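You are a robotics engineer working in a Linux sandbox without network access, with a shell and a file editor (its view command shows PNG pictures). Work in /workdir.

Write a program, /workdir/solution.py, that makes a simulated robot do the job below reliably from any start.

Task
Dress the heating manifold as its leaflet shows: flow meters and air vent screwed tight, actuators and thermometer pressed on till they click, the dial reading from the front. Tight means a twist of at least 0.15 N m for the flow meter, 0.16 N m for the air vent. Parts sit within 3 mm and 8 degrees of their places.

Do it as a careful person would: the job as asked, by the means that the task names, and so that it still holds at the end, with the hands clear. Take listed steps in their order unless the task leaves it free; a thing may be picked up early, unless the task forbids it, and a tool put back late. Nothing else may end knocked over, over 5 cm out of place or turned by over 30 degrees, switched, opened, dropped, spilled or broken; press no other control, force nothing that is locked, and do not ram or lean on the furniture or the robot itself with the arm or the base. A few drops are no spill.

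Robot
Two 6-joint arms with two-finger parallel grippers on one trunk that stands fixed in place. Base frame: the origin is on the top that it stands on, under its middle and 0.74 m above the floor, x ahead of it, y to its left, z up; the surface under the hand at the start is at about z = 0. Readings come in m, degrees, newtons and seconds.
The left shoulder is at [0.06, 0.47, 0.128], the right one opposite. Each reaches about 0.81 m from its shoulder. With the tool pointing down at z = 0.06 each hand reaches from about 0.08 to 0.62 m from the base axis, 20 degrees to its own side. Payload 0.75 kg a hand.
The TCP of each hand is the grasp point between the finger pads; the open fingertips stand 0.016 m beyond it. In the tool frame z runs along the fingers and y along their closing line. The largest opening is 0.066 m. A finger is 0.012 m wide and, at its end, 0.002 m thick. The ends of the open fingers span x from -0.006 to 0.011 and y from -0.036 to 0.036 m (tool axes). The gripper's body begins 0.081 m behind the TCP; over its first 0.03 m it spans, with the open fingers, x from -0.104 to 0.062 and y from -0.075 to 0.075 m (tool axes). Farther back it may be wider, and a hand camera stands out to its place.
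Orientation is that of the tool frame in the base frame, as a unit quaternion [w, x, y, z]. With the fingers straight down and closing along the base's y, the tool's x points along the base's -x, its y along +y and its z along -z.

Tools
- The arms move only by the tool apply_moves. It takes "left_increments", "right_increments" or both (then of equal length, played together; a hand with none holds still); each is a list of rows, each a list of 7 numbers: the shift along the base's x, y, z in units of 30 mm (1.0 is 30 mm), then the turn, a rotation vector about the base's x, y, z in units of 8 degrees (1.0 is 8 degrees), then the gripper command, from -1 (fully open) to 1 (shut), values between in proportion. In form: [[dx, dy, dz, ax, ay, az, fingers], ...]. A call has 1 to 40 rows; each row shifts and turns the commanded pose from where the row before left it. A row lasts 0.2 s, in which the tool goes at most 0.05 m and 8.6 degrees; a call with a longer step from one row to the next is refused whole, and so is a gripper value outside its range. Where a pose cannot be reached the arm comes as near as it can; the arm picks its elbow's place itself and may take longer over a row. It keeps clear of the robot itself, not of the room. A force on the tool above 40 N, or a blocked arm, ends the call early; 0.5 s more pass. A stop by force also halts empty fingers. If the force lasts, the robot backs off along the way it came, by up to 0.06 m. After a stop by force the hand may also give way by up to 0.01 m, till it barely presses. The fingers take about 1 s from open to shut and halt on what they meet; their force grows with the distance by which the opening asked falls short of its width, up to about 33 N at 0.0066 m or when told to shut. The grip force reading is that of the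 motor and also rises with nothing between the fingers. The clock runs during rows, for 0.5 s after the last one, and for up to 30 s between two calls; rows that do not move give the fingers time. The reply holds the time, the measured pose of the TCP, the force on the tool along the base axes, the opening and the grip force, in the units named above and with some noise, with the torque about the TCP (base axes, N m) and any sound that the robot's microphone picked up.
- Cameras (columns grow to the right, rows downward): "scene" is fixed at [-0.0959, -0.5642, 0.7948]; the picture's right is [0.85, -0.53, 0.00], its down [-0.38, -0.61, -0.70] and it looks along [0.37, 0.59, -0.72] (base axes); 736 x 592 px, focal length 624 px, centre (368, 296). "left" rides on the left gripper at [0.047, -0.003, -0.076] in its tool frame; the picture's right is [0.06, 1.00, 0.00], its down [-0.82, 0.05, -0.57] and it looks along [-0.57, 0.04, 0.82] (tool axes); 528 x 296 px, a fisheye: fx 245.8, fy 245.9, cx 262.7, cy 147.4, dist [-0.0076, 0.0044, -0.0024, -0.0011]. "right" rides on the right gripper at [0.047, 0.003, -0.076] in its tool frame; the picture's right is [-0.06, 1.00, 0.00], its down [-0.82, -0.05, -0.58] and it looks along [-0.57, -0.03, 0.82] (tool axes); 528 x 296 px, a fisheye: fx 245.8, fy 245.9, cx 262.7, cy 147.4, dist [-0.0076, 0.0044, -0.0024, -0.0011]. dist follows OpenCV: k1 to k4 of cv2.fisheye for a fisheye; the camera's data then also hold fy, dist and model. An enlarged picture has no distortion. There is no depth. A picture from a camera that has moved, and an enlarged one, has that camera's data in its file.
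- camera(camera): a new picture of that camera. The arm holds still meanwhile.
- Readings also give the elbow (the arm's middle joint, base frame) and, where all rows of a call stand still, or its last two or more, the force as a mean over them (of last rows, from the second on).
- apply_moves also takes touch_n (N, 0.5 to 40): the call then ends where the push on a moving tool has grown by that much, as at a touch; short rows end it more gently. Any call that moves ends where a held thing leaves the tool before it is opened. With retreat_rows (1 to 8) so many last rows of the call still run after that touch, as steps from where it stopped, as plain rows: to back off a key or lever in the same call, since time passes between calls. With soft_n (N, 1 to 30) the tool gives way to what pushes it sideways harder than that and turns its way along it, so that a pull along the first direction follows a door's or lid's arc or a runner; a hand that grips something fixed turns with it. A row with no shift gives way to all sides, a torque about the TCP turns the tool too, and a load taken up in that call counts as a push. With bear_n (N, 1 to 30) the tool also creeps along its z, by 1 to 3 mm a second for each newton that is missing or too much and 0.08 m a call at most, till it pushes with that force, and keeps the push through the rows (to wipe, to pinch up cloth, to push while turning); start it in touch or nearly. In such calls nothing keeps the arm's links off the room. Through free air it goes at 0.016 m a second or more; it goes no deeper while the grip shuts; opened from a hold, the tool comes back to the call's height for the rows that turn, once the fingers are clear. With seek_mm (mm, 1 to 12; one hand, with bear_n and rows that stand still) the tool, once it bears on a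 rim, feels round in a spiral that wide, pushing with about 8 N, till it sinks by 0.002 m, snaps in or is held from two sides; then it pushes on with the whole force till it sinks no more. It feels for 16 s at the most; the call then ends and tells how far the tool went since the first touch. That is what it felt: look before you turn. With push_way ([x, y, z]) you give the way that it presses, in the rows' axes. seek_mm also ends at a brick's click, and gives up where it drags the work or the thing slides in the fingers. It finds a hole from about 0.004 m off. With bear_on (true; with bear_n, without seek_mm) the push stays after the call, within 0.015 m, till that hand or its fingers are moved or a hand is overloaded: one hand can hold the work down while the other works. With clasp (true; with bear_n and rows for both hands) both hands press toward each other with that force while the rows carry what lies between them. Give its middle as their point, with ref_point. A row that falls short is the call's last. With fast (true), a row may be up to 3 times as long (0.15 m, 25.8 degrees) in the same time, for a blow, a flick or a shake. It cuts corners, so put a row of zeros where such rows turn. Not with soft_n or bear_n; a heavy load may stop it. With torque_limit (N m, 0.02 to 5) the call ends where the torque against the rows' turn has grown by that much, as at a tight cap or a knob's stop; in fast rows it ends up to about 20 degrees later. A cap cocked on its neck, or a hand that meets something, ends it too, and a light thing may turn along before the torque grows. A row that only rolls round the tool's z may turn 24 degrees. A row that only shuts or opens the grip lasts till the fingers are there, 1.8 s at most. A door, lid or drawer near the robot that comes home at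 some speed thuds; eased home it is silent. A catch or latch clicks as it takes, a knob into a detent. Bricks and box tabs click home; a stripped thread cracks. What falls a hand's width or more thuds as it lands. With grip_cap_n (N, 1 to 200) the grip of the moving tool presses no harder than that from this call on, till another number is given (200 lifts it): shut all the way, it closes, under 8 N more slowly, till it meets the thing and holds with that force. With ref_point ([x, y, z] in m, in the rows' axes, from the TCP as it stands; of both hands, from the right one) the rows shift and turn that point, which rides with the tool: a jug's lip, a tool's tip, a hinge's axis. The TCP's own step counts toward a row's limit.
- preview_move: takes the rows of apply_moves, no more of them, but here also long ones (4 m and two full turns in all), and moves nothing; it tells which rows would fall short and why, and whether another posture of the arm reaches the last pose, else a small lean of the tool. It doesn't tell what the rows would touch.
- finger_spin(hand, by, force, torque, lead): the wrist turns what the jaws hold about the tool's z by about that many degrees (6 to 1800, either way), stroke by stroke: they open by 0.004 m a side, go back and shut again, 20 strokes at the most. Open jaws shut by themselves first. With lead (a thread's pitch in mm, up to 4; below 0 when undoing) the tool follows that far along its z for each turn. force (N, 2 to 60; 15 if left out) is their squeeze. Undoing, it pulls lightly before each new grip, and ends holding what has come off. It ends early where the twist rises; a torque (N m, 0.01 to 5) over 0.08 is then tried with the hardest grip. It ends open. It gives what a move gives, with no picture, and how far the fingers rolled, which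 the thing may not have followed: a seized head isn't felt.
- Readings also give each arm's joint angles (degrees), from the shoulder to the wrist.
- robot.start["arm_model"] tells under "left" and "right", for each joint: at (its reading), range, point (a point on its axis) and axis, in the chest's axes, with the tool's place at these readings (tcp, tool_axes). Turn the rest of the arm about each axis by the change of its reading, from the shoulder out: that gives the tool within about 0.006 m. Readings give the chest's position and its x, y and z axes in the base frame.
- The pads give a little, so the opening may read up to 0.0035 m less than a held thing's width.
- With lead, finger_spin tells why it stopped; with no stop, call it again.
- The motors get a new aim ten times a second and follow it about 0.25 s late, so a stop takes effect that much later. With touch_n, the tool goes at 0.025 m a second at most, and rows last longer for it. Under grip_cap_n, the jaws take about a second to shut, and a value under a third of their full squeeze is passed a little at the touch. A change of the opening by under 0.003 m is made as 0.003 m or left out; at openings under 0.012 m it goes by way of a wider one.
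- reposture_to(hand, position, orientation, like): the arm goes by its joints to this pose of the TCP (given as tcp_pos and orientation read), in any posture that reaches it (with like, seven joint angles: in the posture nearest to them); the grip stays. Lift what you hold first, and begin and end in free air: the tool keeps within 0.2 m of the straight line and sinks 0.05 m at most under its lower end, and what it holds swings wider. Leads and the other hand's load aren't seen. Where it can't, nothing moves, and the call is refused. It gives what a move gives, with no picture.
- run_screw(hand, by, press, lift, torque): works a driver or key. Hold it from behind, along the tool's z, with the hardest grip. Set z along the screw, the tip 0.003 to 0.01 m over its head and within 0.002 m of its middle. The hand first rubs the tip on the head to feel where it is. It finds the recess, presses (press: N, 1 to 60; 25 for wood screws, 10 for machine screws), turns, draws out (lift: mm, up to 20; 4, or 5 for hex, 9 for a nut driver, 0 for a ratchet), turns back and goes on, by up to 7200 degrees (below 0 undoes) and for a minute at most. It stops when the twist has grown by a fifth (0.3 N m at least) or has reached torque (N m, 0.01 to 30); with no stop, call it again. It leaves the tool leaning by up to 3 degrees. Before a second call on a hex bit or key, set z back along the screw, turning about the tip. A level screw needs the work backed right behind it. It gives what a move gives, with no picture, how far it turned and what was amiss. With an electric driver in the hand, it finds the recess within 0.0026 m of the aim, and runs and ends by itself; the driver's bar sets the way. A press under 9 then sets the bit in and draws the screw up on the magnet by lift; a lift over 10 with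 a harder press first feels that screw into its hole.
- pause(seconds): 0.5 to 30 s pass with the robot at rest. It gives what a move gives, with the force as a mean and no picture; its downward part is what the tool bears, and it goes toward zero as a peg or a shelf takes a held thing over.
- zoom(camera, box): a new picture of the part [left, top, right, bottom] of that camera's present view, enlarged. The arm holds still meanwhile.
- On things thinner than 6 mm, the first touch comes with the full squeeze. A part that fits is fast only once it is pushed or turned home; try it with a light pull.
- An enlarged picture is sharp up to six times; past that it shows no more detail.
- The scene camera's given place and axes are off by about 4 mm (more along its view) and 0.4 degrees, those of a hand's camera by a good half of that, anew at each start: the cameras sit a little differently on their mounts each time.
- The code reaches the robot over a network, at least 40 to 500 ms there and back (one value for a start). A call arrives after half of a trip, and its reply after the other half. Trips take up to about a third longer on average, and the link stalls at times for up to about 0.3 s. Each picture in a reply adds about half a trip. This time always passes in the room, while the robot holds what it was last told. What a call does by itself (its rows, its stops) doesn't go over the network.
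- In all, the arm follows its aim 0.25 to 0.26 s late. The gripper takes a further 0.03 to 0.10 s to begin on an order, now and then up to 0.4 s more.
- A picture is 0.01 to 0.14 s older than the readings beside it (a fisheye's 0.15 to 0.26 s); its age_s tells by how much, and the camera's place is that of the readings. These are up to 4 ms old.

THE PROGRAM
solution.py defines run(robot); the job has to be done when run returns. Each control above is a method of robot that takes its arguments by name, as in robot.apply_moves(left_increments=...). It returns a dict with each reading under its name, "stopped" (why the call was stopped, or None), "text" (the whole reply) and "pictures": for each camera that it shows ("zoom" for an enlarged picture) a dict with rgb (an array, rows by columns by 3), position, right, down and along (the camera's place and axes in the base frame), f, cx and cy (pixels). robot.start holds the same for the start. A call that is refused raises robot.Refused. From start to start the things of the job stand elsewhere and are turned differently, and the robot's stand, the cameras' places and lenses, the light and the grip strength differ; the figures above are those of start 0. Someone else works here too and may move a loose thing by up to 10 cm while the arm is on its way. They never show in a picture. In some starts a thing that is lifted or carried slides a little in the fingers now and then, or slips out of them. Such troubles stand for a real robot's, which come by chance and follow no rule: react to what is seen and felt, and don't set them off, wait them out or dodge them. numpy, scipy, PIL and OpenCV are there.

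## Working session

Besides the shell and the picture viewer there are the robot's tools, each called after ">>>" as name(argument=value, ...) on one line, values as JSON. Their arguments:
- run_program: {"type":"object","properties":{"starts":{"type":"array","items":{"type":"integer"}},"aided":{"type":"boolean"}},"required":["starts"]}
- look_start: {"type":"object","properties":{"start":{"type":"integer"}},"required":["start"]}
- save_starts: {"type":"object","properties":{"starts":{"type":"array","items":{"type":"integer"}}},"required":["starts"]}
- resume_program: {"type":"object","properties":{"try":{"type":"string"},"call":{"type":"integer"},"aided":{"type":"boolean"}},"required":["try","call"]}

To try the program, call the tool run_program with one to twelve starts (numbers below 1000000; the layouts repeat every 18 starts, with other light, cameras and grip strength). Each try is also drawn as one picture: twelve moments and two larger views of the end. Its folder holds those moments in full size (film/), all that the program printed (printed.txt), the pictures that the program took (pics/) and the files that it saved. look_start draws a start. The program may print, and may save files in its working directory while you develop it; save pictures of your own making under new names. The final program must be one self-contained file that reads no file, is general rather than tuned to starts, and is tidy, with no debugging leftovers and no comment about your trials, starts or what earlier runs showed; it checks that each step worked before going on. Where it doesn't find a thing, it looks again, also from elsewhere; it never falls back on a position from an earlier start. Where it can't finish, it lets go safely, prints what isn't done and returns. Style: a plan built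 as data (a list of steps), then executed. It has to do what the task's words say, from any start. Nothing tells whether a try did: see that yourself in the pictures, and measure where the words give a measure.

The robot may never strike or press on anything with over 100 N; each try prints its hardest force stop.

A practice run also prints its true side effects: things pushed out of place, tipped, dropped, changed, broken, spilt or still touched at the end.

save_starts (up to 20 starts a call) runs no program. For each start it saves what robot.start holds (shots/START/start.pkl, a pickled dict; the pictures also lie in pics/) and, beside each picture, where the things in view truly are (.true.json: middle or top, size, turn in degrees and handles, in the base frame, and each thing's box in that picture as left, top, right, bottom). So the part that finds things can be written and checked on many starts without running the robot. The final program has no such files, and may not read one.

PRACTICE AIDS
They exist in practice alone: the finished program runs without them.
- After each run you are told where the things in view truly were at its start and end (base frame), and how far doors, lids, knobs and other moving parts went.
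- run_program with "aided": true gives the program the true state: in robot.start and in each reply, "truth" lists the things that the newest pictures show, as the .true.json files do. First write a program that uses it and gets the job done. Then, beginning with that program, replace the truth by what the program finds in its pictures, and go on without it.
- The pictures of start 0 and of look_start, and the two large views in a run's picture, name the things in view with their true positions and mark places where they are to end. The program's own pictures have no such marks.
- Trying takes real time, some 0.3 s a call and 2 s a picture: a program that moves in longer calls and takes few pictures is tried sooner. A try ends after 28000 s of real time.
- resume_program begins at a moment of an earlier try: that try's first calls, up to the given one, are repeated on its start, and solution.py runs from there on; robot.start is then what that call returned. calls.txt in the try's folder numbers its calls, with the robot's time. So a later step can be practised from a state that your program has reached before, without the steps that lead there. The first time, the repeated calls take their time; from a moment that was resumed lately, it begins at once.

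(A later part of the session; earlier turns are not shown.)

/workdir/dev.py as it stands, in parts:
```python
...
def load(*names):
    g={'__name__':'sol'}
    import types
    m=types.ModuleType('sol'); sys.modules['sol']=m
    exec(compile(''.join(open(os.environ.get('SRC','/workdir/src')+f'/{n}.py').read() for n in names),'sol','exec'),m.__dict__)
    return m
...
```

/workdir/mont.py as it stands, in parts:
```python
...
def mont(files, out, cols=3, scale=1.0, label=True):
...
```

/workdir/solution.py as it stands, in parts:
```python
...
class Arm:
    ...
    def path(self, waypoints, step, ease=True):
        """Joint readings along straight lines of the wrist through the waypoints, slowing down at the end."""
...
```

>>> run_program(starts=[108,110,111,114,118,119,120,121,123,124,125,133])

```text
start 108: the program ran to its end; ended at 1354 s after 536 calls; force stops 0; side effects: none; picture: runs/034_start108/film.png
truly, at the start (base frame, m): heating manifold middle [0.313, 0.009, 0.061], turned -18.0 degrees; adapter ring middle [0.292, 0.401, 0.017], turned -63.0 degrees; adapter ring middle [0.29, 0.229, 0.017], turned -40.0 degrees; adapter ring middle [0.193, 0.355, 0.015], turned -178.0 degrees; actuator middle [0.392, 0.392, 0.03], turned 131.0 degrees; actuator middle [0.387, 0.274, 0.036], turned -91.0 degrees; actuator middle [0.386, 0.199, 0.036], turned -91.0 degrees; flow meter middle [0.391, -0.231, 0.049], turned -91.0 degrees; flow meter middle [0.391, -0.291, 0.049], turned -91.0 degrees; flow meter middle [0.39, -0.351, 0.049], turned -91.0 degrees; air vent middle [0.281, -0.24, 0.046], turned -91.0 degrees; dial thermometer middle [0.28, -0.33, 0.03], turned -91.0 degrees; manifold kit board middle [0.344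, -0.005, 0.017], turned -91.0 degrees; manifold leaflet middle [0.623, 0.086, 0.133], turned -90.0 degrees
truly, at the end (base frame, m): heating manifold middle [0.312, 0.01, 0.061], turned -18.0 degrees; adapter ring middle [0.35, -0.05, 0.1], turned -127.0 degrees; adapter ring middle [0.293, -0.031, 0.1], turned -148.0 degrees; adapter ring middle [0.237, -0.013, 0.1], turned -152.0 degrees; actuator middle [0.294, -0.031, 0.128], turned 166.0 degrees; actuator middle [0.351, -0.05, 0.128], turned -123.0 degrees; actuator middle [0.237, -0.013, 0.128], turned -71.0 degrees; flow meter middle [0.323, 0.059, 0.126], turned -79.0 degrees; flow meter middle [0.38, 0.04, 0.126], turned -105.0 degrees; flow meter middle [0.266, 0.078, 0.126], turned -32.0 degrees; air vent middle [0.44, 0.021, 0.123], turned -79.0 degrees; dial thermometer middle [0.411, -0.07, 0.109], turned -18.0 degrees; wax tin middle [0.23, 0.635, 0.01], turned -90.0 degrees; yellow carton middle [0.265, 0.715, 0.009], turned -84.0 degrees; brown mailer right inner wall middle [0.103, 0.709, 0.002], turned to 0.0 degrees (shut 90.0, open 0.0); brown mailer right lid wing middle [0.276, 0.796, 0.002], turned to 0.0 degrees (shut 90.0, open 0.0)
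truly, parts that move: brown mailer right inner wall turns from 90 (shut) to 0 (open) degrees: 0 at the start, 0 to 0 on the way, 0 at the end; brown mailer right lid wing turns from 90 (shut) to 0 (open) degrees: 0 at the start, 0 to 0 on the way, 0 at the end; brown mailer right wall top turns from 90 (shut) to 0 (open) degrees: 0 at the start, 0 to 0 on the way, 0 at the end
The flow meter 3 is tight at 0.34 N m.
The flow meter 2 is tight at 0.40 N m.
The flow meter 1 is tight at 0.31 N m.
The air vent is tight at 0.58 N m.
set in the actuator 2: the actuator isn't where it was
The manifold is dressed.

start 110: the program ran to its end; ended at 1348 s after 573 calls; force stops 0; side effects: none; picture: runs/034_start110/film.png
truly, at the start (base frame, m): heating manifold middle [0.316, 0.041, 0.061], turned -11.0 degrees; adapter ring middle [0.257, 0.284, 0.017], turned -87.0 degrees; adapter ring middle [0.185, 0.365, 0.014], turned -168.0 degrees; adapter ring middle [0.24, 0.221, 0.017], turned 94.0 degrees; actuator middle [0.381, 0.381, 0.03], turned -151.0 degrees; actuator middle [0.385, 0.275, 0.036], turned -90.0 degrees; actuator middle [0.385, 0.2, 0.036], turned -90.0 degrees; flow meter middle [0.395, -0.23, 0.049], turned -90.0 degrees; flow meter middle [0.395, -0.29, 0.049], turned -90.0 degrees; flow meter middle [0.395, -0.35, 0.049], turned -90.0 degrees; air vent middle [0.285, -0.24, 0.046], turned -90.0 degrees; dial thermometer middle [0.285, -0.33, 0.03], turned -90.0 degrees; manifold kit board middle [0.345, -0.005, 0.017], turned -90.0 degrees; manifold leaflet middle [0.637, -0.006, 0.133], turned -91.0 degrees
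truly, at the end (base frame, m): heating manifold middle [0.316, 0.041, 0.061], turned -11.0 degrees; adapter ring middle [0.362, -0.013, 0.1], turned 156.0 degrees; adapter ring middle [0.244, 0.009, 0.1], turned -136.0 degrees; adapter ring middle [0.302, -0.002, 0.1], turned -143.0 degrees; actuator middle [0.244, 0.009, 0.128], turned -113.0 degrees; actuator middle [0.303, -0.002, 0.128], turned -100.0 degrees; actuator middle [0.362, -0.013, 0.128], turned 124.0 degrees; flow meter middle [0.261, 0.102, 0.126], turned -70.0 degrees; flow meter middle [0.379, 0.08, 0.126], turned -130.0 degrees; flow meter middle [0.32, 0.091, 0.126], turned -37.0 degrees; air vent middle [0.441, 0.069, 0.123], turned -124.0 degrees; dial thermometer middle [0.424, -0.025, 0.109], turned -11.0 degrees; wax tin middle [0.23, 0.635, 0.01], turned -90.0 degrees; yellow carton middle [0.265, 0.715, 0.009], turned -84.0 degrees; brown mailer right inner wall middle [0.103, 0.709, 0.002], turned to 0.0 degrees (shut 90.0, open 0.0); brown mailer right lid wing middle [0.276, 0.796, 0.002], turned to 0.0 degrees (shut 90.0, open 0.0)
truly, parts that move: brown mailer right inner wall turns from 90 (shut) to 0 (open) degrees: 0 at the start, 0 to 0 on the way, 0 at the end; brown mailer right lid wing turns from 90 (shut) to 0 (open) degrees: 0 at the start, 0 to 0 on the way, 0 at the end; brown mailer right wall top turns from 90 (shut) to 0 (open) degrees: 0 at the start, 0 to 0 on the way, 0 at the end
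The flow meter 3 is tight at 0.38 N m.
The flow meter 2 is tight at 0.31 N m.
The flow meter 1 is tight at 0.47 N m.
The air vent is tight at 0.35 N m.
set in the actuator 3: the actuator isn't where it was
set in the thermometer: the thermometer doesn't go in
The manifold is dressed.

start 111: the program ran to its end; ended at 1377 s after 491 calls; force stops 0; side effects: none; picture: runs/034_start111/film.png
truly, at the start (base frame, m): heating manifold middle [0.326, 0.037, 0.061], turned 0.0 degrees; adapter ring middle [0.274, 0.194, 0.017], turned 131.0 degrees; adapter ring middle [0.303, 0.349, 0.017], turned -78.0 degrees; adapter ring middle [0.044, 0.195, 0.008], turned -91.0 degrees; actuator middle [0.389, 0.389, 0.03], turned 92.0 degrees; actuator middle [0.371, 0.267, 0.03], turned 37.0 degrees; actuator middle [0.393, 0.184, 0.03], turned -82.0 degrees; flow meter middle [0.395, -0.23, 0.049], turned -90.0 degrees; flow meter middle [0.395, -0.29, 0.049], turned -90.0 degrees; flow meter middle [0.395, -0.35, 0.049], turned -90.0 degrees; air vent middle [0.285, -0.24, 0.046], turned -90.0 degrees; dial thermometer middle [0.285, -0.33, 0.03], turned -90.0 degrees; manifold kit board middle [0.345, -0.005, 0.017], turned -90.0 degrees; manifold leaflet middle [0.618, 0.048, 0.133], turned -92.0 degrees
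truly, at the end (base frame, m): heating manifold middle [0.326, 0.037, 0.061], turned 0.0 degrees; adapter ring middle [0.321, -0.008, 0.1], turned 11.0 degrees; adapter ring middle [0.381, -0.009, 0.1], turned 132.0 degrees; adapter ring middle [0.261, -0.008, 0.1], turned -61.0 degrees; actuator middle [0.321, -0.008, 0.128], turned -102.0 degrees; actuator middle [0.381, -0.009, 0.128], turned -43.0 degrees; actuator middle [0.261, -0.008, 0.128], turned 67.0 degrees; flow meter middle [0.382, 0.086, 0.126], turned 107.0 degrees; flow meter middle [0.262, 0.087, 0.126], turned -37.0 degrees; flow meter middle [0.322, 0.087, 0.126], turned -45.0 degrees; air vent middle [0.445, 0.086, 0.123], turned 176.0 degrees; dial thermometer middle [0.444, -0.009, 0.109], turned 0.0 degrees; wax tin middle [0.23, 0.635, 0.01], turned -90.0 degrees; yellow carton middle [0.265, 0.715, 0.009], turned -84.0 degrees; brown mailer right inner wall middle [0.103, 0.709, 0.002], turned to 0.0 degrees (shut 90.0, open 0.0); brown mailer right lid wing middle [0.276, 0.796, 0.002], turned to 0.0 degrees (shut 90.0, open 0.0)
truly, parts that move: brown mailer right inner wall turns from 90 (shut) to 0 (open) degrees: 0 at the start, 0 to 0 on the way, 0 at the end; brown mailer right lid wing turns from 90 (shut) to 0 (open) degrees: 0 at the start, 0 to 0 on the way, 0 at the end
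The flow meter 3 is tight at 0.48 N m.
The flow meter 2 is tight at 0.34 N m.
The flow meter 1 is tight at 0.32 N m.
The air vent is tight at 0.39 N m.
The manifold is dressed.

start 114: the program ran to its end; ended at 1478 s after 516 calls; force stops 0; side effects: none; picture: runs/034_start114/film.png
truly, at the start (base frame, m): heating manifold middle [0.307, -0.062, 0.061], turned 10.0 degrees; adapter ring middle [0.187, 0.189, 0.014], turned -175.0 degrees; adapter ring middle [0.183, 0.297, 0.013], turned -82.0 degrees; adapter ring middle [0.213, 0.401, 0.017], turned -25.0 degrees; actuator middle [0.385, 0.35, 0.036], turned -90.0 degrees; actuator middle [0.381, 0.288, 0.03], turned -115.0 degrees; actuator middle [0.385, 0.2, 0.036], turned -90.0 degrees; flow meter middle [0.395, -0.23, 0.049], turned -90.0 degrees; flow meter middle [0.395, -0.29, 0.049], turned -90.0 degrees; flow meter middle [0.395, -0.35, 0.049], turned -90.0 degrees; air vent middle [0.285, -0.24, 0.046], turned -90.0 degrees; dial thermometer middle [0.285, -0.33, 0.03], turned -90.0 degrees; manifold kit board middle [0.345, -0.005, 0.017], turned -90.0 degrees; manifold leaflet middle [0.636, -0.062, 0.133], turned -90.0 degrees
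truly, at the end (base frame, m): heating manifold middle [0.307, -0.062, 0.061], turned 10.0 degrees; adapter ring middle [0.251, -0.117, 0.1], turned -58.0 degrees; adapter ring middle [0.31, -0.107, 0.1], turned 27.0 degrees; adapter ring middle [0.369, -0.097, 0.1], turned 105.0 degrees; actuator middle [0.31, -0.107, 0.128], turned -109.0 degrees; actuator middle [0.251, -0.118, 0.128], turned -99.0 degrees; actuator middle [0.369, -0.097, 0.128], turned -110.0 degrees; flow meter middle [0.234, -0.024, 0.126], turned -45.0 degrees; flow meter middle [0.293, -0.014, 0.126], turned -92.0 degrees; flow meter middle [0.352, -0.003, 0.126], turned -138.0 degrees; air vent middle [0.414, 0.008, 0.123], turned -80.0 degrees; dial thermometer middle [0.431, -0.085, 0.109], turned 10.0 degrees; wax tin middle [0.23, 0.635, 0.01], turned -90.0 degrees; yellow carton middle [0.265, 0.715, 0.009], turned -84.0 degrees; brown mailer right inner wall middle [0.103, 0.709, 0.002], turned to 0.0 degrees (shut 90.0, open 0.0); brown mailer right lid wing middle [0.276, 0.796, 0.002], turned to 0.0 degrees (shut 90.0, open 0.0)
truly, parts that move: brown mailer right inner wall turns from 90 (shut) to 0 (open) degrees: 0 at the start, 0 to 0 on the way, 0 at the end; brown mailer right lid wing turns from 90 (shut) to 0 (open) degrees: 0 at the start, 0 to 0 on the way, 0 at the end; brown mailer right wall top turns from 90 (shut) to 0 (open) degrees: 0 at the start, 0 to 0 on the way, 0 at the end
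The flow meter 3 is tight at 0.34 N m.
The flow meter 2 is tight at 0.34 N m.
The flow meter 1 is tight at 0.33 N m.
The air vent is tight at 0.44 N m.
set in the adapter ring 2: the adapter ring isn't where it was
The manifold is dressed.

start 118: the program ran to its end; ended at 1152 s after 477 calls; force stops 0; side effects: none; picture: runs/034_start118/film.png
truly, at the start (base frame, m): heating manifold middle [0.326, -0.118, 0.061], turned -90.0 degrees; adapter ring middle [0.202, 0.027, 0.017], turned 9.0 degrees; adapter ring middle [0.2, 0.254, 0.017], turned 159.0 degrees; adapter ring middle [0.298, 0.234, 0.017], turned 46.0 degrees; actuator middle [0.404, 0.265, 0.03], turned -76.0 degrees; actuator middle [0.404, 0.146, 0.03], turned -3.0 degrees; actuator middle [0.387, 0.087, 0.036], turned -90.0 degrees; flow meter middle [0.395, -0.343, 0.049], turned -90.0 degrees; flow meter middle [0.395, -0.403, 0.049], turned -90.0 degrees; flow meter middle [0.395, -0.463, 0.049], turned -90.0 degrees; air vent middle [0.285, -0.353, 0.046], turned -90.0 degrees; dial thermometer middle [0.285, -0.443, 0.03], turned -90.0 degrees; manifold kit board middle [0.346, -0.118, 0.017], turned -90.0 degrees; manifold leaflet middle [0.636, -0.132, 0.133], turned -96.0 degrees
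truly, at the end (base frame, m): heating manifold middle [0.326, -0.118, 0.061], turned -90.0 degrees; adapter ring middle [0.28, -0.173, 0.1], turned 39.0 degrees; adapter ring middle [0.281, -0.053, 0.1], turned 159.0 degrees; adapter ring middle [0.281, -0.113, 0.1], turned 16.0 degrees; actuator middle [0.281, -0.113, 0.128], turned -15.0 degrees; actuator middle [0.281, -0.053, 0.128], turned 33.0 degrees; actuator middle [0.28, -0.173, 0.128], turned -60.0 degrees; flow meter middle [0.376, -0.054, 0.126], turned -114.0 degrees; flow meter middle [0.375, -0.174, 0.126], turned -59.0 degrees; flow meter middle [0.376, -0.114, 0.126], turned -70.0 degrees; air vent middle [0.375, -0.237, 0.123], turned -91.0 degrees; dial thermometer middle [0.28, -0.236, 0.109], turned -91.0 degrees; wax tin middle [0.23, 0.535, 0.01], turned -90.0 degrees; yellow carton middle [0.265, 0.615, 0.009], turned -84.0 degrees; brown mailer right lid wing middle [0.276, 0.696, 0.002], turned to 0.0 degrees (shut 90.0, open 0.0); brown mailer right back ear middle [0.189, 0.685, 0.002], turned to 0.0 degrees (shut 90.0, open 0.0)
truly, parts that move: brown mailer right lid wing turns from 90 (shut) to 0 (open) degrees: 0 at the start, 0 to 0 on the way, 0 at the end; brown mailer right back ear turns from 90 (shut) to 0 (open) degrees: 0 at the start, 0 to 0 on the way, 0 at the end; brown mailer right inner wall turns from 90 (shut) to 0 (open) degrees: 0 at the start, 0 to 0 on the way, 0 at the end
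The flow meter 1 is tight at 0.34 N m.
The flow meter 2 is tight at 0.33 N m.
The flow meter 3 is tight at 0.34 N m.
The air vent is tight at 0.55 N m.
The manifold is dressed.

start 119: the program ran to its end; ended at 1106 s after 440 calls; force stops 0; side effects: none; picture: runs/034_start119/film.png
truly, at the start (base frame, m): heating manifold middle [0.318, 0.028, 0.061], turned -176.0 degrees; adapter ring middle [0.219, 0.367, 0.017], turned -27.0 degrees; adapter ring middle [0.223, 0.254, 0.017], turned -130.0 degrees; adapter ring middle [0.288, 0.251, 0.017], turned 33.0 degrees; actuator middle [0.384, 0.332, 0.036], turned -92.0 degrees; actuator middle [0.382, 0.257, 0.036], turned -92.0 degrees; actuator middle [0.38, 0.182, 0.036], turned -92.0 degrees; flow meter middle [0.379, -0.248, 0.049], turned -92.0 degrees; flow meter middle [0.377, -0.308, 0.049], turned -92.0 degrees; flow meter middle [0.375, -0.368, 0.049], turned -92.0 degrees; air vent middle [0.268, -0.255, 0.046], turned -92.0 degrees; dial thermometer middle [0.266, -0.345, 0.03], turned -92.0 degrees; manifold kit board middle [0.335, -0.022, 0.017], turned -92.0 degrees; manifold leaflet middle [0.643, -0.092, 0.133], turned -84.0 degrees
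truly, at the end (base frame, m): heating manifold middle [0.317, 0.028, 0.061], turned -176.0 degrees; adapter ring middle [0.379, 0.077, 0.1], turned 66.0 degrees; adapter ring middle [0.319, 0.073, 0.1], turned -66.0 degrees; adapter ring middle [0.259, 0.069, 0.1], turned 82.0 degrees; actuator middle [0.379, 0.077, 0.128], turned -118.0 degrees; actuator middle [0.319, 0.073, 0.128], turned -88.0 degrees; actuator middle [0.26, 0.069, 0.128], turned -73.0 degrees; flow meter middle [0.326, -0.022, 0.126], turned -114.0 degrees; flow meter middle [0.386, -0.018, 0.126], turned -88.0 degrees; flow meter middle [0.266, -0.026, 0.126], turned -53.0 degrees; air vent middle [0.203, -0.03, 0.123], turned -71.0 degrees; dial thermometer middle [0.197, 0.065, 0.109], turned -176.0 degrees; wax tin middle [0.23, 0.635, 0.01], turned -90.0 degrees; yellow carton middle [0.265, 0.715, 0.009], turned -84.0 degrees; brown mailer right inner wall middle [0.103, 0.709, 0.002], turned to 0.0 degrees (shut 90.0, open 0.0); brown mailer right lid wing middle [0.276, 0.796, 0.002], turned to 0.0 degrees (shut 90.0, open 0.0)
truly, parts that move: brown mailer right inner wall turns from 90 (shut) to 0 (open) degrees: 0 at the start, 0 to 0 on the way, 0 at the end; brown mailer right lid wing turns from 90 (shut) to 0 (open) degrees: 0 at the start, 0 to 0 on the way, 0 at the end; brown mailer right wall top turns from 90 (shut) to 0 (open) degrees: 0 at the start, 0 to 0 on the way, 0 at the end
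The flow meter 1 is tight at 0.53 N m.
The flow meter 2 is tight at 0.34 N m.
The flow meter 3 is tight at 0.32 N m.
The air vent is tight at 0.33 N m.
The manifold is dressed.

start 120: the program ran to its end; ended at 1245 s after 493 calls; force stops 0; side effects: none; picture: runs/034_start120/film.png
truly, at the start (base frame, m): heating manifold middle [0.325, -0.005, 0.061], turned -90.0 degrees; adapter ring middle [0.146, 0.065, 0.008], turned 144.0 degrees; adapter ring middle [0.216, 0.421, 0.015], turned 7.0 degrees; adapter ring middle [0.182, 0.256, 0.013], turned 152.0 degrees; actuator middle [0.386, 0.374, 0.03], turned -134.0 degrees; actuator middle [0.385, 0.275, 0.036], turned -90.0 degrees; actuator middle [0.385, 0.2, 0.036], turned -90.0 degrees; flow meter middle [0.395, -0.23, 0.049], turned -90.0 degrees; flow meter middle [0.395, -0.29, 0.049], turned -90.0 degrees; flow meter middle [0.395, -0.35, 0.049], turned -90.0 degrees; air vent middle [0.285, -0.24, 0.046], turned -90.0 degrees; dial thermometer middle [0.285, -0.33, 0.03], turned -90.0 degrees; manifold kit board middle [0.345, -0.005, 0.017], turned -90.0 degrees; manifold leaflet middle [0.642, 0.059, 0.133], turned -97.0 degrees
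truly, at the end (base frame, m): heating manifold middle [0.325, -0.005, 0.061], turned -90.0 degrees; adapter ring middle [0.28, -0.06, 0.1], turned -118.0 degrees; adapter ring middle [0.279, 0.0, 0.1], turned 157.0 degrees; adapter ring middle [0.279, 0.06, 0.1], turned 96.0 degrees; actuator middle [0.28, 0.06, 0.128], turned -94.0 degrees; actuator middle [0.28, 0.0, 0.128], turned -120.0 degrees; actuator middle [0.279, -0.06, 0.128], turned -120.0 degrees; flow meter middle [0.375, 0.0, 0.126], turned -76.0 degrees; flow meter middle [0.375, 0.06, 0.126], turned -128.0 degrees; flow meter middle [0.374, -0.06, 0.126], turned -59.0 degrees; air vent middle [0.374, -0.123, 0.123], turned -85.0 degrees; dial thermometer middle [0.279, -0.123, 0.109], turned -90.0 degrees; wax tin middle [0.23, 0.635, 0.01], turned -90.0 degrees; yellow carton middle [0.265, 0.715, 0.009], turned -84.0 degrees; brown mailer right lid wing middle [0.276, 0.796, 0.002], turned to 0.0 degrees (shut 90.0, open 0.0)
truly, parts that move: brown mailer right lid wing turns from 90 (shut) to 0 (open) degrees: 0 at the start, 0 to 0 on the way, 0 at the end; brown mailer right inner wall turns from 90 (shut) to 0 (open) degrees: 0 at the start, 0 to 0 on the way, 0 at the end
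The flow meter 1 is tight at 0.33 N m.
The flow meter 2 is tight at 0.44 N m.
The flow meter 3 is tight at 0.39 N m.
The air vent is tight at 0.37 N m.
set in the adapter ring 3: the adapter ring isn't where it was
The manifold is dressed.

start 121: the program ran to its end; ended at 1118 s after 466 calls; force stops 0; side effects: none; picture: runs/034_start121/film.png
truly, at the start (base frame, m): heating manifold middle [0.331, -0.023, 0.061], turned -178.0 degrees; adapter ring middle [0.113, 0.194, 0.008], turned 178.0 degrees; adapter ring middle [0.191, 0.13, 0.015], turned 108.0 degrees; adapter ring middle [0.253, 0.292, 0.017], turned 147.0 degrees; actuator middle [0.376, 0.363, 0.03], turned 97.0 degrees; actuator middle [0.376, 0.295, 0.03], turned -99.0 degrees; actuator middle [0.395, 0.189, 0.03], turned -95.0 degrees; flow meter middle [0.395, -0.23, 0.049], turned -90.0 degrees; flow meter middle [0.395, -0.29, 0.049], turned -90.0 degrees; flow meter middle [0.395, -0.35, 0.049], turned -90.0 degrees; air vent middle [0.285, -0.24, 0.046], turned -90.0 degrees; dial thermometer middle [0.285, -0.33, 0.03], turned -90.0 degrees; manifold kit board middle [0.345, -0.005, 0.017], turned -90.0 degrees; manifold leaflet middle [0.65, 0.026, 0.133], turned -93.0 degrees
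truly, at the end (base frame, m): heating manifold middle [0.331, -0.023, 0.061], turned -178.0 degrees; adapter ring middle [0.274, 0.02, 0.1], turned 180.0 degrees; adapter ring middle [0.334, 0.021, 0.1], turned 156.0 degrees; adapter ring middle [0.394, 0.024, 0.1], turned 15.0 degrees; actuator middle [0.334, 0.022, 0.128], turned -10.0 degrees; actuator middle [0.274, 0.02, 0.128], turned -53.0 degrees; actuator middle [0.394, 0.024, 0.128], turned 67.0 degrees; flow meter middle [0.338, -0.073, 0.126], turned -70.0 degrees; flow meter middle [0.397, -0.071, 0.126], turned -146.0 degrees; flow meter middle [0.278, -0.075, 0.126], turned -69.0 degrees; air vent middle [0.215, -0.078, 0.123], turned -52.0 degrees; dial thermometer middle [0.211, 0.017, 0.109], turned -178.0 degrees; wax tin middle [0.23, 0.635, 0.01], turned -90.0 degrees; yellow carton middle [0.265, 0.715, 0.009], turned -84.0 degrees; brown mailer right inner wall middle [0.103, 0.709, 0.002], turned to 0.0 degrees (shut 90.0, open 0.0); brown mailer right lid wing middle [0.276, 0.796, 0.002], turned to 0.0 degrees (shut 90.0, open 0.0)
truly, parts that move: brown mailer right inner wall turns from 90 (shut) to 0 (open) degrees: 0 at the start, 0 to 0 on the way, 0 at the end; brown mailer right lid wing turns from 90 (shut) to 0 (open) degrees: 0 at the start, 0 to 0 on the way, 0 at the end
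The flow meter 1 is tight at 0.45 N m.
The flow meter 2 is tight at 0.39 N m.
The flow meter 3 is tight at 0.30 N m.
The air vent is tight at 0.32 N m.
The manifold is dressed.

start 123: the program ran to its end; ended at 1202 s after 489 calls; force stops 0; side effects: none; picture: runs/034_start123/film.png
truly, at the start (base frame, m): heating manifold middle [0.311, -0.016, 0.061], turned -91.0 degrees; adapter ring middle [0.172, 0.353, 0.012], turned 23.0 degrees; adapter ring middle [0.291, 0.309, 0.017], turned -62.0 degrees; adapter ring middle [0.174, 0.204, 0.013], turned -31.0 degrees; actuator middle [0.398, 0.363, 0.03], turned 123.0 degrees; actuator middle [0.376, 0.263, 0.036], turned -91.0 degrees; actuator middle [0.375, 0.188, 0.036], turned -91.0 degrees; flow meter middle [0.376, -0.242, 0.049], turned -91.0 degrees; flow meter middle [0.375, -0.302, 0.049], turned -91.0 degrees; flow meter middle [0.374, -0.362, 0.049], turned -91.0 degrees; air vent middle [0.266, -0.25, 0.046], turned -91.0 degrees; dial thermometer middle [0.245, -0.351, 0.03], turned -139.0 degrees; manifold kit board middle [0.331, -0.016, 0.017], turned -91.0 degrees; manifold leaflet middle [0.621, 0.088, 0.133], turned -85.0 degrees
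truly, at the end (base frame, m): heating manifold middle [0.31, -0.016, 0.061], turned -91.0 degrees; adapter ring middle [0.267, 0.05, 0.1], turned 10.0 degrees; adapter ring middle [0.264, -0.069, 0.1], turned -77.0 degrees; adapter ring middle [0.265, -0.009, 0.1], turned -142.0 degrees; actuator middle [0.266, 0.05, 0.128], turned -117.0 degrees; actuator middle [0.264, -0.07, 0.128], turned -122.0 degrees; actuator middle [0.265, -0.01, 0.128], turned -77.0 degrees; flow meter middle [0.36, -0.012, 0.126], turned -120.0 degrees; flow meter middle [0.361, 0.048, 0.126], turned -97.0 degrees; flow meter middle [0.359, -0.072, 0.126], turned -62.0 degrees; air vent middle [0.358, -0.135, 0.123], turned -87.0 degrees; dial thermometer middle [0.263, -0.133, 0.109], turned -91.0 degrees; wax tin middle [0.23, 0.635, 0.01], turned -90.0 degrees; yellow carton middle [0.265, 0.715, 0.009], turned -84.0 degrees; brown mailer right lid wing middle [0.276, 0.796, 0.002], turned to 0.0 degrees (shut 90.0, open 0.0)
truly, parts that move: brown mailer right lid wing turns from 90 (shut) to 0 (open) degrees: 0 at the start, 0 to 0 on the way, 0 at the end; brown mailer right inner wall turns from 90 (shut) to 0 (open) degrees: 0 at the start, 0 to 0 on the way, 0 at the end
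The flow meter 1 is tight at 0.31 N m.
The flow meter 2 is tight at 0.38 N m.
The flow meter 3 is tight at 0.36 N m.
The air vent is tight at 0.31 N m.
set in the adapter ring 2: the adapter ring isn't where it was
The manifold is dressed.

start 124: the program ran to its end; ended at 1517 s after 607 calls; force stops 0; side effects: none; picture: runs/034_start124/film.png
truly, at the start (base frame, m): heating manifold middle [0.317, -0.045, 0.061], turned 10.0 degrees; adapter ring middle [0.247, 0.192, 0.017], turned -7.0 degrees; adapter ring middle [0.246, 0.107, 0.017], turned 166.0 degrees; adapter ring middle [0.178, 0.121, 0.012], turned 62.0 degrees; actuator middle [0.385, 0.35, 0.036], turned -90.0 degrees; actuator middle [0.365, 0.237, 0.03], turned -166.0 degrees; actuator middle [0.364, 0.116, 0.03], turned -152.0 degrees; flow meter middle [0.395, -0.23, 0.049], turned -90.0 degrees; flow meter middle [0.395, -0.29, 0.049], turned -90.0 degrees; flow meter middle [0.395, -0.35, 0.049], turned -90.0 degrees; air vent middle [0.285, -0.24, 0.046], turned -90.0 degrees; dial thermometer middle [0.285, -0.311, 0.03], turned -134.0 degrees; manifold kit board middle [0.345, -0.005, 0.017], turned -90.0 degrees; manifold leaflet middle [0.654, 0.006, 0.133], turned -89.0 degrees
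truly, at the end (base frame, m): heating manifold middle [0.317, -0.045, 0.061], turned 10.0 degrees; adapter ring middle [0.378, -0.08, 0.1], turned 123.0 degrees; adapter ring middle [0.319, -0.091, 0.1], turned 85.0 degrees; adapter ring middle [0.26, -0.1, 0.1], turned 160.0 degrees; actuator middle [0.378, -0.08, 0.128], turned -141.0 degrees; actuator middle [0.26, -0.1, 0.128], turned 179.0 degrees; actuator middle [0.319, -0.09, 0.128], turned -27.0 degrees; flow meter middle [0.303, 0.004, 0.126], turned -63.0 degrees; flow meter middle [0.363, 0.014, 0.126], turned -95.0 degrees; flow meter middle [0.244, -0.006, 0.126], turned -30.0 degrees; air vent middle [0.425, 0.024, 0.123], turned -97.0 degrees; dial thermometer middle [0.441, -0.069, 0.109], turned 9.0 degrees; wax tin middle [0.23, 0.635, 0.01], turned -90.0 degrees; yellow carton middle [0.265, 0.715, 0.009], turned -84.0 degrees; brown mailer right inner wall middle [0.103, 0.709, 0.002], turned to 0.0 degrees (shut 90.0, open 0.0); brown mailer right lid wing middle [0.276, 0.796, 0.002], turned to 0.0 degrees (shut 90.0, open 0.0)
truly, parts that move: brown mailer right inner wall turns from 90 (shut) to 0 (open) degrees: 0 at the start, 0 to 0 on the way, 0 at the end; brown mailer right lid wing turns from 90 (shut) to 0 (open) degrees: 0 at the start, 0 to 0 on the way, 0 at the end
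The flow meter 3 is tight at 0.35 N m.
The flow meter 2 is tight at 0.33 N m.
The flow meter 1 is tight at 0.32 N m.
The air vent is tight at 0.50 N m.
The manifold is dressed.

start 125: the program ran to its end; ended at 1373 s after 530 calls; force stops 0; side effects: none; picture: runs/034_start125/film.png
truly, at the start (base frame, m): heating manifold middle [0.325, -0.005, 0.061], turned -90.0 degrees; adapter ring middle [0.066, 0.311, 0.008], turned -78.0 degrees; adapter ring middle [0.239, 0.411, 0.017], turned 97.0 degrees; adapter ring middle [0.191, 0.113, 0.015], turned -27.0 degrees; actuator middle [0.393, 0.404, 0.03], turned -172.0 degrees; actuator middle [0.395, 0.306, 0.03], turned -82.0 degrees; actuator middle [0.375, 0.213, 0.03], turned 140.0 degrees; flow meter middle [0.395, -0.23, 0.049], turned -90.0 degrees; flow meter middle [0.395, -0.29, 0.049], turned -90.0 degrees; flow meter middle [0.395, -0.35, 0.049], turned -90.0 degrees; air vent middle [0.285, -0.24, 0.046], turned -90.0 degrees; dial thermometer middle [0.267, -0.321, 0.03], turned -132.0 degrees; manifold kit board middle [0.345, -0.005, 0.017], turned -90.0 degrees; manifold leaflet middle [0.639, 0.077, 0.133], turned -91.0 degrees
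truly, at the end (base frame, m): heating manifold middle [0.324, -0.005, 0.061], turned -90.0 degrees; adapter ring middle [0.28, 0.06, 0.1], turned -2.0 degrees; adapter ring middle [0.279, -0.06, 0.1], turned 8.0 degrees; adapter ring middle [0.279, 0.0, 0.1], turned 83.0 degrees; actuator middle [0.279, -0.06, 0.128], turned -56.0 degrees; actuator middle [0.279, 0.0, 0.128], turned -116.0 degrees; actuator middle [0.28, 0.06, 0.128], turned 23.0 degrees; flow meter middle [0.374, 0.0, 0.126], turned -89.0 degrees; flow meter middle [0.375, 0.06, 0.126], turned -129.0 degrees; flow meter middle [0.374, -0.06, 0.126], turned -101.0 degrees; air vent middle [0.374, -0.123, 0.123], turned -85.0 degrees; dial thermometer middle [0.279, -0.123, 0.109], turned -90.0 degrees; wax tin middle [0.23, 0.635, 0.01], turned -90.0 degrees; yellow carton middle [0.265, 0.715, 0.009], turned -84.0 degrees; brown mailer right inner wall middle [0.103, 0.709, 0.002], turned to 0.0 degrees (shut 90.0, open 0.0); brown mailer right lid wing middle [0.276, 0.796, 0.002], turned to 0.0 degrees (shut 90.0, open 0.0)
truly, parts that move: brown mailer right inner wall turns from 90 (shut) to 0 (open) degrees: 0 at the start, 0 to 0 on the way, 0 at the end; brown mailer right lid wing turns from 90 (shut) to 0 (open) degrees: 0 at the start, 0 to 0 on the way, 0 at the end
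The flow meter 1 is tight at 0.31 N m.
The flow meter 2 is tight at 0.40 N m.
The flow meter 3 is tight at 0.34 N m.
The air vent is tight at 0.37 N m.
The manifold is dressed.

start 133: the program ran to its end; ended at 1339 s after 576 calls; force stops 0; side effects: none; picture: runs/034_start133/film.png
truly, at the start (base frame, m): heating manifold middle [0.335, -0.02, 0.061], turned -103.0 degrees; adapter ring middle [0.07, 0.253, 0.008], turned 125.0 degrees; adapter ring middle [0.24, 0.262, 0.017], turned -167.0 degrees; adapter ring middle [0.232, 0.423, 0.014], turned -163.0 degrees; actuator middle [0.373, 0.388, 0.03], turned 164.0 degrees; actuator middle [0.385, 0.275, 0.036], turned -90.0 degrees; actuator middle [0.385, 0.2, 0.036], turned -90.0 degrees; flow meter middle [0.395, -0.23, 0.049], turned -90.0 degrees; flow meter middle [0.395, -0.29, 0.049], turned -90.0 degrees; flow meter middle [0.395, -0.35, 0.049], turned -90.0 degrees; air vent middle [0.285, -0.24, 0.046], turned -90.0 degrees; dial thermometer middle [0.304, -0.334, 0.03], turned -152.0 degrees; manifold kit board middle [0.345, -0.005, 0.017], turned -90.0 degrees; manifold leaflet middle [0.628, -0.108, 0.133], turned -90.0 degrees
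truly, at the end (base frame, m): heating manifold middle [0.335, -0.02, 0.061], turned -104.0 degrees; adapter ring middle [0.292, -0.004, 0.1], turned 172.0 degrees; adapter ring middle [0.278, -0.063, 0.1], turned -164.0 degrees; adapter ring middle [0.306, 0.054, 0.1], turned -173.0 degrees; actuator middle [0.306, 0.054, 0.128], turned -130.0 degrees; actuator middle [0.292, -0.005, 0.128], turned -133.0 degrees; actuator middle [0.278, -0.063, 0.128], turned -118.0 degrees; flow meter middle [0.37, -0.085, 0.126], turned -88.0 degrees; flow meter middle [0.384, -0.027, 0.126], turned -103.0 degrees; flow meter middle [0.398, 0.031, 0.126], turned -50.0 degrees; air vent middle [0.356, -0.147, 0.123], turned -84.0 degrees; dial thermometer middle [0.263, -0.124, 0.109], turned -103.0 degrees; wax tin middle [0.23, 0.635, 0.01], turned -90.0 degrees; yellow carton middle [0.265, 0.715, 0.009], turned -84.0 degrees; brown mailer right inner wall middle [0.103, 0.709, 0.002], turned to 0.0 degrees (shut 90.0, open 0.0); brown mailer right lid wing middle [0.276, 0.796, 0.002], turned to 0.0 degrees (shut 90.0, open 0.0)
truly, parts that move: brown mailer right inner wall turns from 90 (shut) to 0 (open) degrees: 0 at the start, 0 to 0 on the way, 0 at the end; brown mailer right lid wing turns from 90 (shut) to 0 (open) degrees: 0 at the start, 0 to 0 on the way, 0 at the end; brown mailer right back ear turns from 90 (shut) to 0 (open) degrees: 0 at the start, 0 to 0 on the way, 0 at the end
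The flow meter 1 is tight at 0.37 N m.
set in the flow meter 2: the flow meter doesn't go in
The flow meter 2 is tight at 0.36 N m.
The flow meter 3 is tight at 0.51 N m.
The air vent is tight at 0.37 N m.
The manifold is dressed.
```

```bash
cd /workdir && cmp solution.py keep/solution_034.py && cmp solution.py runs/034_start133/solution.py && echo "solution.py = the file that ran"
cat > tmp/p1.py <<'E'
"""pictures of a final-build run with their call numbers and times"""
import sys,glob,os,json
d=glob.glob('/workdir/runs/'+sys.argv[1])[0]
calls=[l.split() for l in open(d+'/calls.txt') if l.split() and l.split()[0].isdigit()]
pc=[c for c in calls if c[3] in('zoom','camera')]
fs=sorted([f for f in glob.glob(d+'/pics/*.png') if not os.path.basename(f).startswith('000_')],key=lambda f:int(os.path.basename(f).split('_')[0]))
print(len(pc),len(fs))
for c,f in list(zip(pc,fs))[int(sys.argv[2]):int(sys.argv[3])]:
    j=json.load(open(f[:-4]+'.json')); print(c[0],c[1],os.path.basename(f),[round(x*1000) for x in j['position']])
E
python3 tmp/p1.py 034_start133 16 40; python3 tmp/p1.py 034_start110 -16 999; cat mont.py
```

```text
solution.py = the file that ran
93 93
46 148.9 059_zoom.png [316, -368, 163]
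53 163.1 067_zoom.png [368, -28, 217]
55 165.0 070_zoom.png [370, -31, 210]
58 169.5 073_zoom.png [370, -30, 194]
62 174.6 078_zoom.png [363, -44, 249]
66 186.2 083_zoom.png [339, 6, 255]
97 287.8 120_zoom.png [337, 4, 254]
116 332.9 142_zoom.png [339, 50, 255]
120 342.6 146_zoom.png [358, -310, 250]
123 359.1 150_zoom.png [344, -318, 177]
133 377.6 161_zoom.png [349, -66, 230]
135 379.5 163_zoom.png [353, -66, 222]
152 406.4 181_zoom.png [352, -64, 226]
169 433.2 199_zoom.png [351, -66, 226]
188 464.8 219_zoom.png [351, -316, 154]
199 482.8 231_zoom.png [393, -340, 246]
202 498.9 235_zoom.png [363, -344, 171]
209 513.3 242_zoom.png [347, -69, 232]
211 515.5 244_zoom.png [350, -68, 223]
214 520.0 247_zoom.png [350, -68, 203]
218 525.7 252_zoom.png [345, -73, 259]
221 531.7 255_zoom.png [414, -91, 260]
257 634.5 294_zoom.png [415, -90, 254]
279 683.1 318_zoom.png [370, -93, 250]
97 97
466 1154.4 513_zoom.png [244, -349, 244]
469 1168.9 517_zoom.png [225, -361, 143]
479 1186.6 527_zoom.png [442, -85, 224]
481 1188.7 529_zoom.png [443, -83, 221]
498 1214.8 546_zoom.png [443, -85, 220]
500 1216.6 548_zoom.png [444, -83, 219]
502 1218.6 550_zoom.png [443, -84, 226]
519 1244.2 568_zoom.png [444, -83, 220]
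521 1246.3 570_zoom.png [443, -83, 232]
523 1248.4 572_zoom.png [443, -83, 220]
542 1279.0 591_zoom.png [228, -359, 145]
551 1295.3 601_zoom.png [285, -428, 223]
554 1315.2 604_zoom.png [252, -259, 141]
560 1327.9 610_zoom.png [357, -39, 231]
562 1329.9 612_zoom.png [355, -41, 221]
571 1342.4 621_zoom.png [350, -40, 220]
import sys
from PIL import Image, ImageDraw
def mont(files, out, cols=3, scale=1.0, label=True):
    ims=[Image.open(f).convert('RGB') for f in files]
    ims=[im.resize((int(im.width*scale),int(im.height*scale)),Image.LANCZOS) if scale!=1 else im for im in ims]
    w=max(i.width for i in ims); h=max(i.height for i in ims)
    rows=(len(ims)+cols-1)//cols
    W=Image.new('RGB',(w*cols,h*rows))
    for k,(im,f) in enumerate(zip(ims,files)):
        W.paste(im,((k%cols)*w,(k//cols)*h))
        if label: ImageDraw.Draw(W).text(((k%cols)*w+3,(k//cols)*h+3),f.split('/')[-1],fill=(0,255,255))
    W.save(out)
if __name__=='__main__':
    mont(sys.argv[4:],sys.argv[1],int(sys.argv[2]),float(sys.argv[3]))
```

```bash
cd /workdir && A=runs/034_start133/pics; B=runs/034_start110/pics; python3 mont.py tmp/o.png 4 0.7 $A/150_zoom.png $A/163_zoom.png $A/199_zoom.png $A/219_zoom.png $A/231_zoom.png $A/235_zoom.png $A/244_zoom.png $A/252_zoom.png $B/517_zoom.png $B/529_zoom.png $B/550_zoom.png $B/572_zoom.png $B/591_zoom.png $B/604_zoom.png $B/612_zoom.png $B/621_zoom.png && echo ok
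```

```text
ok
```

View /workdir/tmp/o.png

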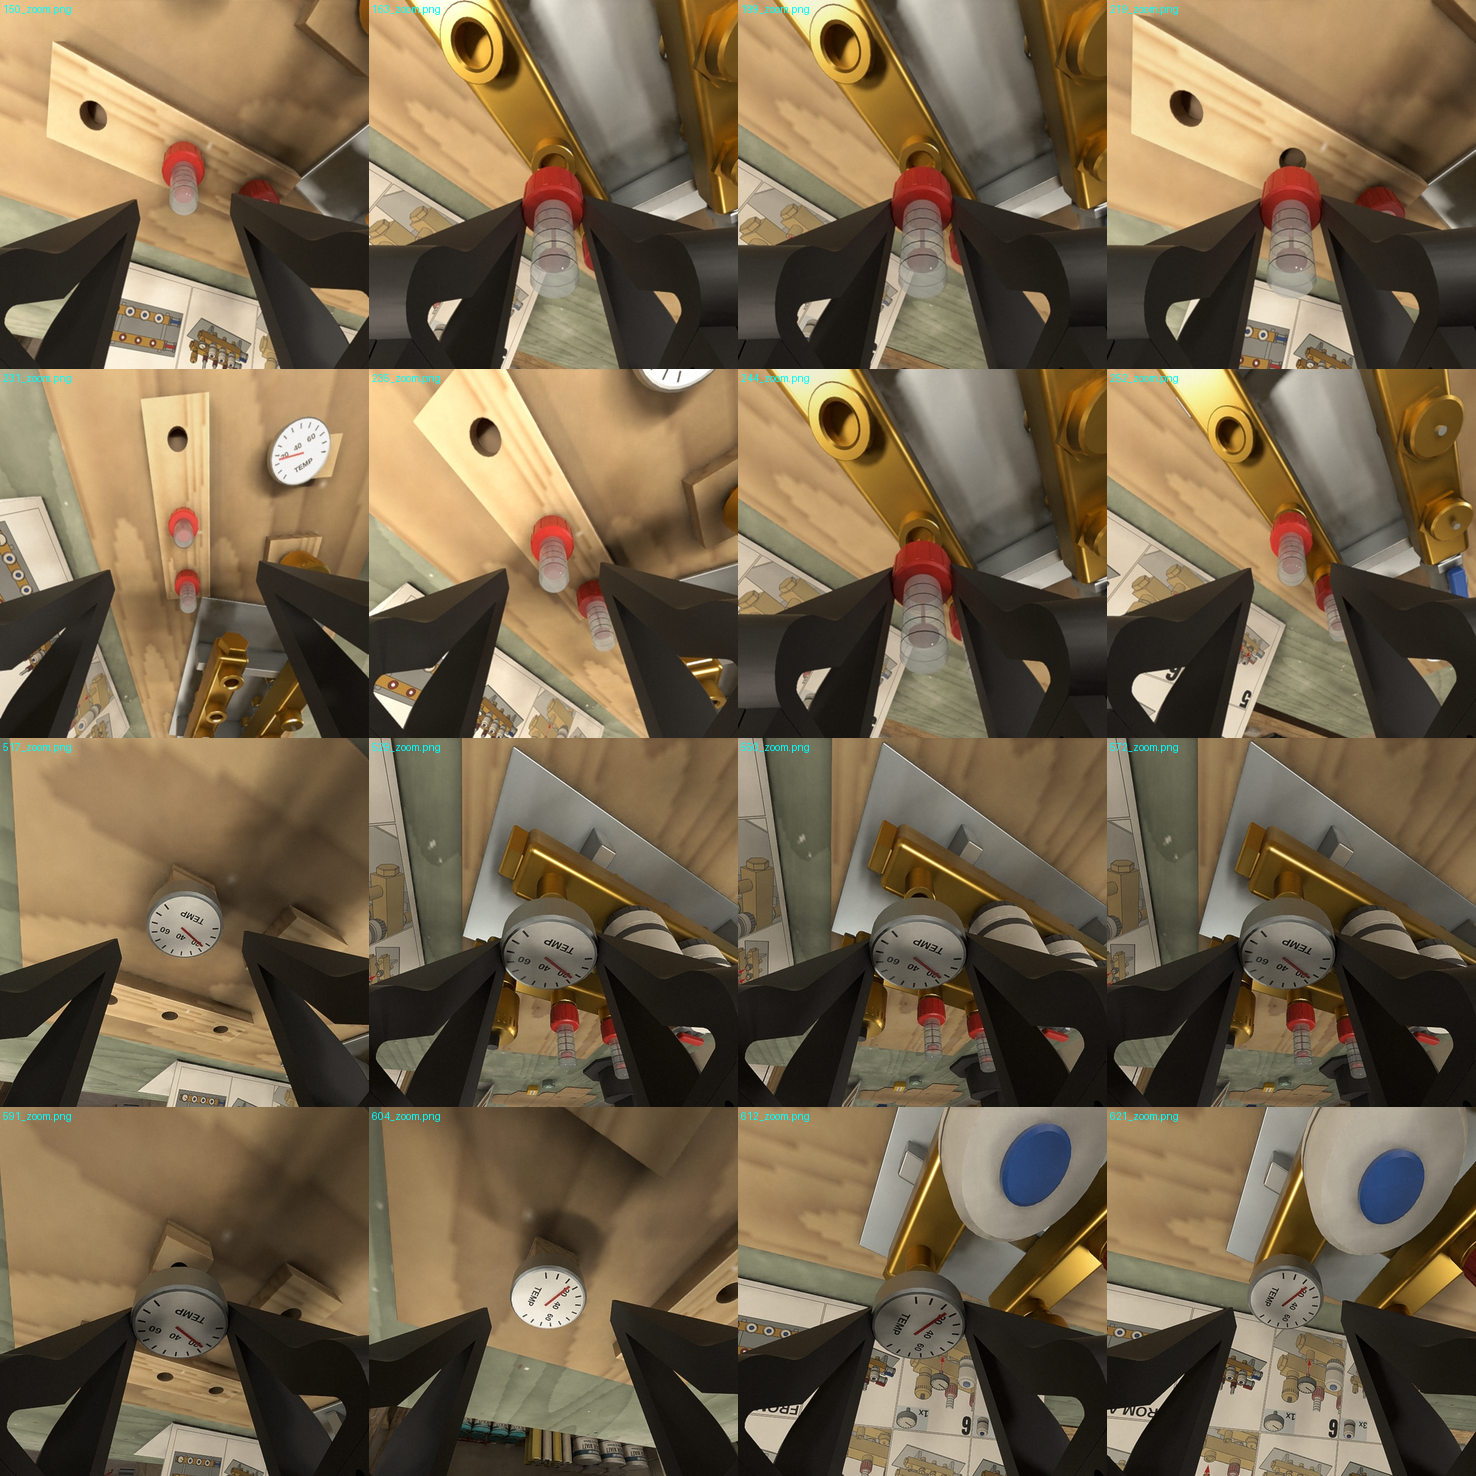

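```bash
cd /workdir && export OMP_NUM_THREADS=1 && cat > tmp/p2.py <<'E'
import glob,os,sys,json
sys.path.insert(0,'/workdir')
import numpy as np
from mont import mont
files=[]
for s in (108,110,114,120,123):
    d=f'/workdir/runs/034_start{s}'
    calls=[l.split() for l in open(d+'/calls.txt') if l.split() and l.split()[0].isdigit()]
    fs=sorted([f for f in glob.glob(d+'/pics/*.png') if not os.path.basename(f).startswith('000_')],key=lambda f:int(os.path.basename(f).split('_')[0]))
    idx=[i for i,c in enumerate(calls) if c[3] in('zoom','camera')]
    z=[json.load(open(f[:-4]+'.json'))['position'] for f in fs]
    hit=[k for k,i in enumerate(idx) if i+1<len(calls) and calls[i+1][3]=='reposture_to' and z[k][2]<0.175 and k>12]
    print(s,[(calls[idx[k]][0],os.path.basename(fs[k]),np.round(np.array(z[k])*1000).tolist()) for k in hit])
    if hit: files+=fs[hit[0]-1:hit[0]+2]
mont(files,'/workdir/tmp/o.png',3,0.55)
# true end positions as run_program reported them (mm): manifold x y yaw | rings | actuators | meters | vent | thermometer x y yaw
T="""108 312 10 -18 350 -50 293 -31 237 -13 294 -31 351 -50 237 -13 323 59 380 40 266 78 440 21 411 -70 -18
110 316 41 -11 362 -13 244 9 302 -2 244 9 303 -2 362 -13 261 102 379 80 320 91 441 69 424 -25 -11
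111 326 37 0 321 -8 381 -9 261 -8 321 -8 381 -9 261 -8 382 86 262 87 322 87 445 86 444 -9 0
114 307 -62 10 251 -117 310 -107 369 -97 310 -107 251 -118 369 -97 234 -24 293 -14 352 -3 414 8 431 -85 10
118 326 -118 -90 280 -173 281 -53 281 -113 281 -113 281 -53 280 -173 376 -54 375 -174 376 -114 375 -237 280 -236 -91
119 317 28 -176 379 77 319 73 259 69 379 77 319 73 260 69 326 -22 386 -18 266 -26 203 -30 197 65 -176
120 325 -5 -90 280 -60 279 0 279 60 280 60 280 0 279 -60 375 0 375 60 374 -60 374 -123 279 -123 -90
121 331 -23 -178 274 20 334 21 394 24 334 22 274 20 394 24 338 -73 397 -71 278 -75 215 -78 211 17 -178
123 310 -16 -91 267 50 264 -69 265 -9 266 50 264 -70 265 -10 360 -12 361 48 359 -72 358 -135 263 -133 -91
124 317 -45 10 378 -80 319 -91 260 -100 378 -80 260 -100 319 -90 303 4 363 14 244 -6 425 24 441 -69 9
125 324 -5 -90 280 60 279 -60 279 0 279 -60 279 0 280 60 374 0 375 60 374 -60 374 -123 279 -123 -90
133 335 -20 -104 292 -4 278 -63 306 54 306 54 292 -5 278 -63 370 -85 384 -27 398 31 356 -147 263 -124 -103"""
blue=[(x,-45) for x in(-65,-5,55)]; P=np.array(blue+blue+[(x,50) for x in(-65,-5,55)]+[(118.1,50),(118.1,-45)])
for l in T.split('\n'):
    v=np.array(l.split(),float); a=np.radians(v[3]); p=(v[4:-1].reshape(-1,2)-v[1:3])@np.array([[np.cos(a),-np.sin(a)],[np.sin(a),np.cos(a)]])
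    for i in (0,3,6): p[i:i+3]=p[i:i+3][np.argsort(p[i:i+3,0])]
    print(int(v[0]),'worst offset %.1f mm'%np.linalg.norm(p-P,axis=1).max(),'dial %.0f deg'%(v[-1]-v[3]),end=' | ')
E
python3 tmp/p2.py; echo; cat runs/034_start*/printed.txt | grep -oE "at [0-9.]+ N m" | sort | sed -n '1p;$p'; cat runs/034_start*/printed.txt | grep -v "is tight" | sort | uniq -c
```

```text
108 [('365', '410_zoom.png', [304.0, -3.0, 174.0]), ('442', '490_zoom.png', [339.0, 239.0, 156.0])]
110 [('374', '418_zoom.png', [330.0, 300.0, 153.0])]
114 [('359', '406_zoom.png', [241.0, 306.0, 126.0]), ('383', '432_zoom.png', [262.0, -46.0, 161.0]), ('404', '453_zoom.png', [217.0, -52.0, 159.0])]
120 [('317', '361_zoom.png', [182.0, 128.0, 113.0]), ('336', '381_zoom.png', [229.0, 10.0, 143.0]), ('359', '406_zoom.png', [260.0, 60.0, 172.0])]
123 [('321', '363_zoom.png', [257.0, -6.0, 174.0]), ('331', '373_zoom.png', [203.0, 229.0, 132.0])]
108 worst offset 0.9 mm dial 0 deg | 110 worst offset 1.5 mm dial 0 deg | 111 worst offset 1.4 mm dial 0 deg | 114 worst offset 0.8 mm dial 0 deg | 118 worst offset 1.4 mm dial -1 deg | 119 worst offset 1.0 mm dial 0 deg | 120 worst offset 1.0 mm dial 0 deg | 121 worst offset 1.2 mm dial 0 deg | 123 worst offset 1.2 mm dial 0 deg | 124 worst offset 1.2 mm dial -1 deg | 125 worst offset 1.0 mm dial 0 deg | 133 worst offset 1.2 mm dial 1 deg | 
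at 0.30 N m
at 0.58 N m
     12 The manifold is dressed.
      1 set in the actuator 2: the actuator isn't where it was
      1 set in the actuator 3: the actuator isn't where it was
      2 set in the adapter ring 2: the adapter ring isn't where it was
      1 set in the adapter ring 3: the adapter ring isn't where it was
      1 set in the flow meter 2: the flow meter doesn't go in
      1 set in the thermometer: the thermometer doesn't go in
```

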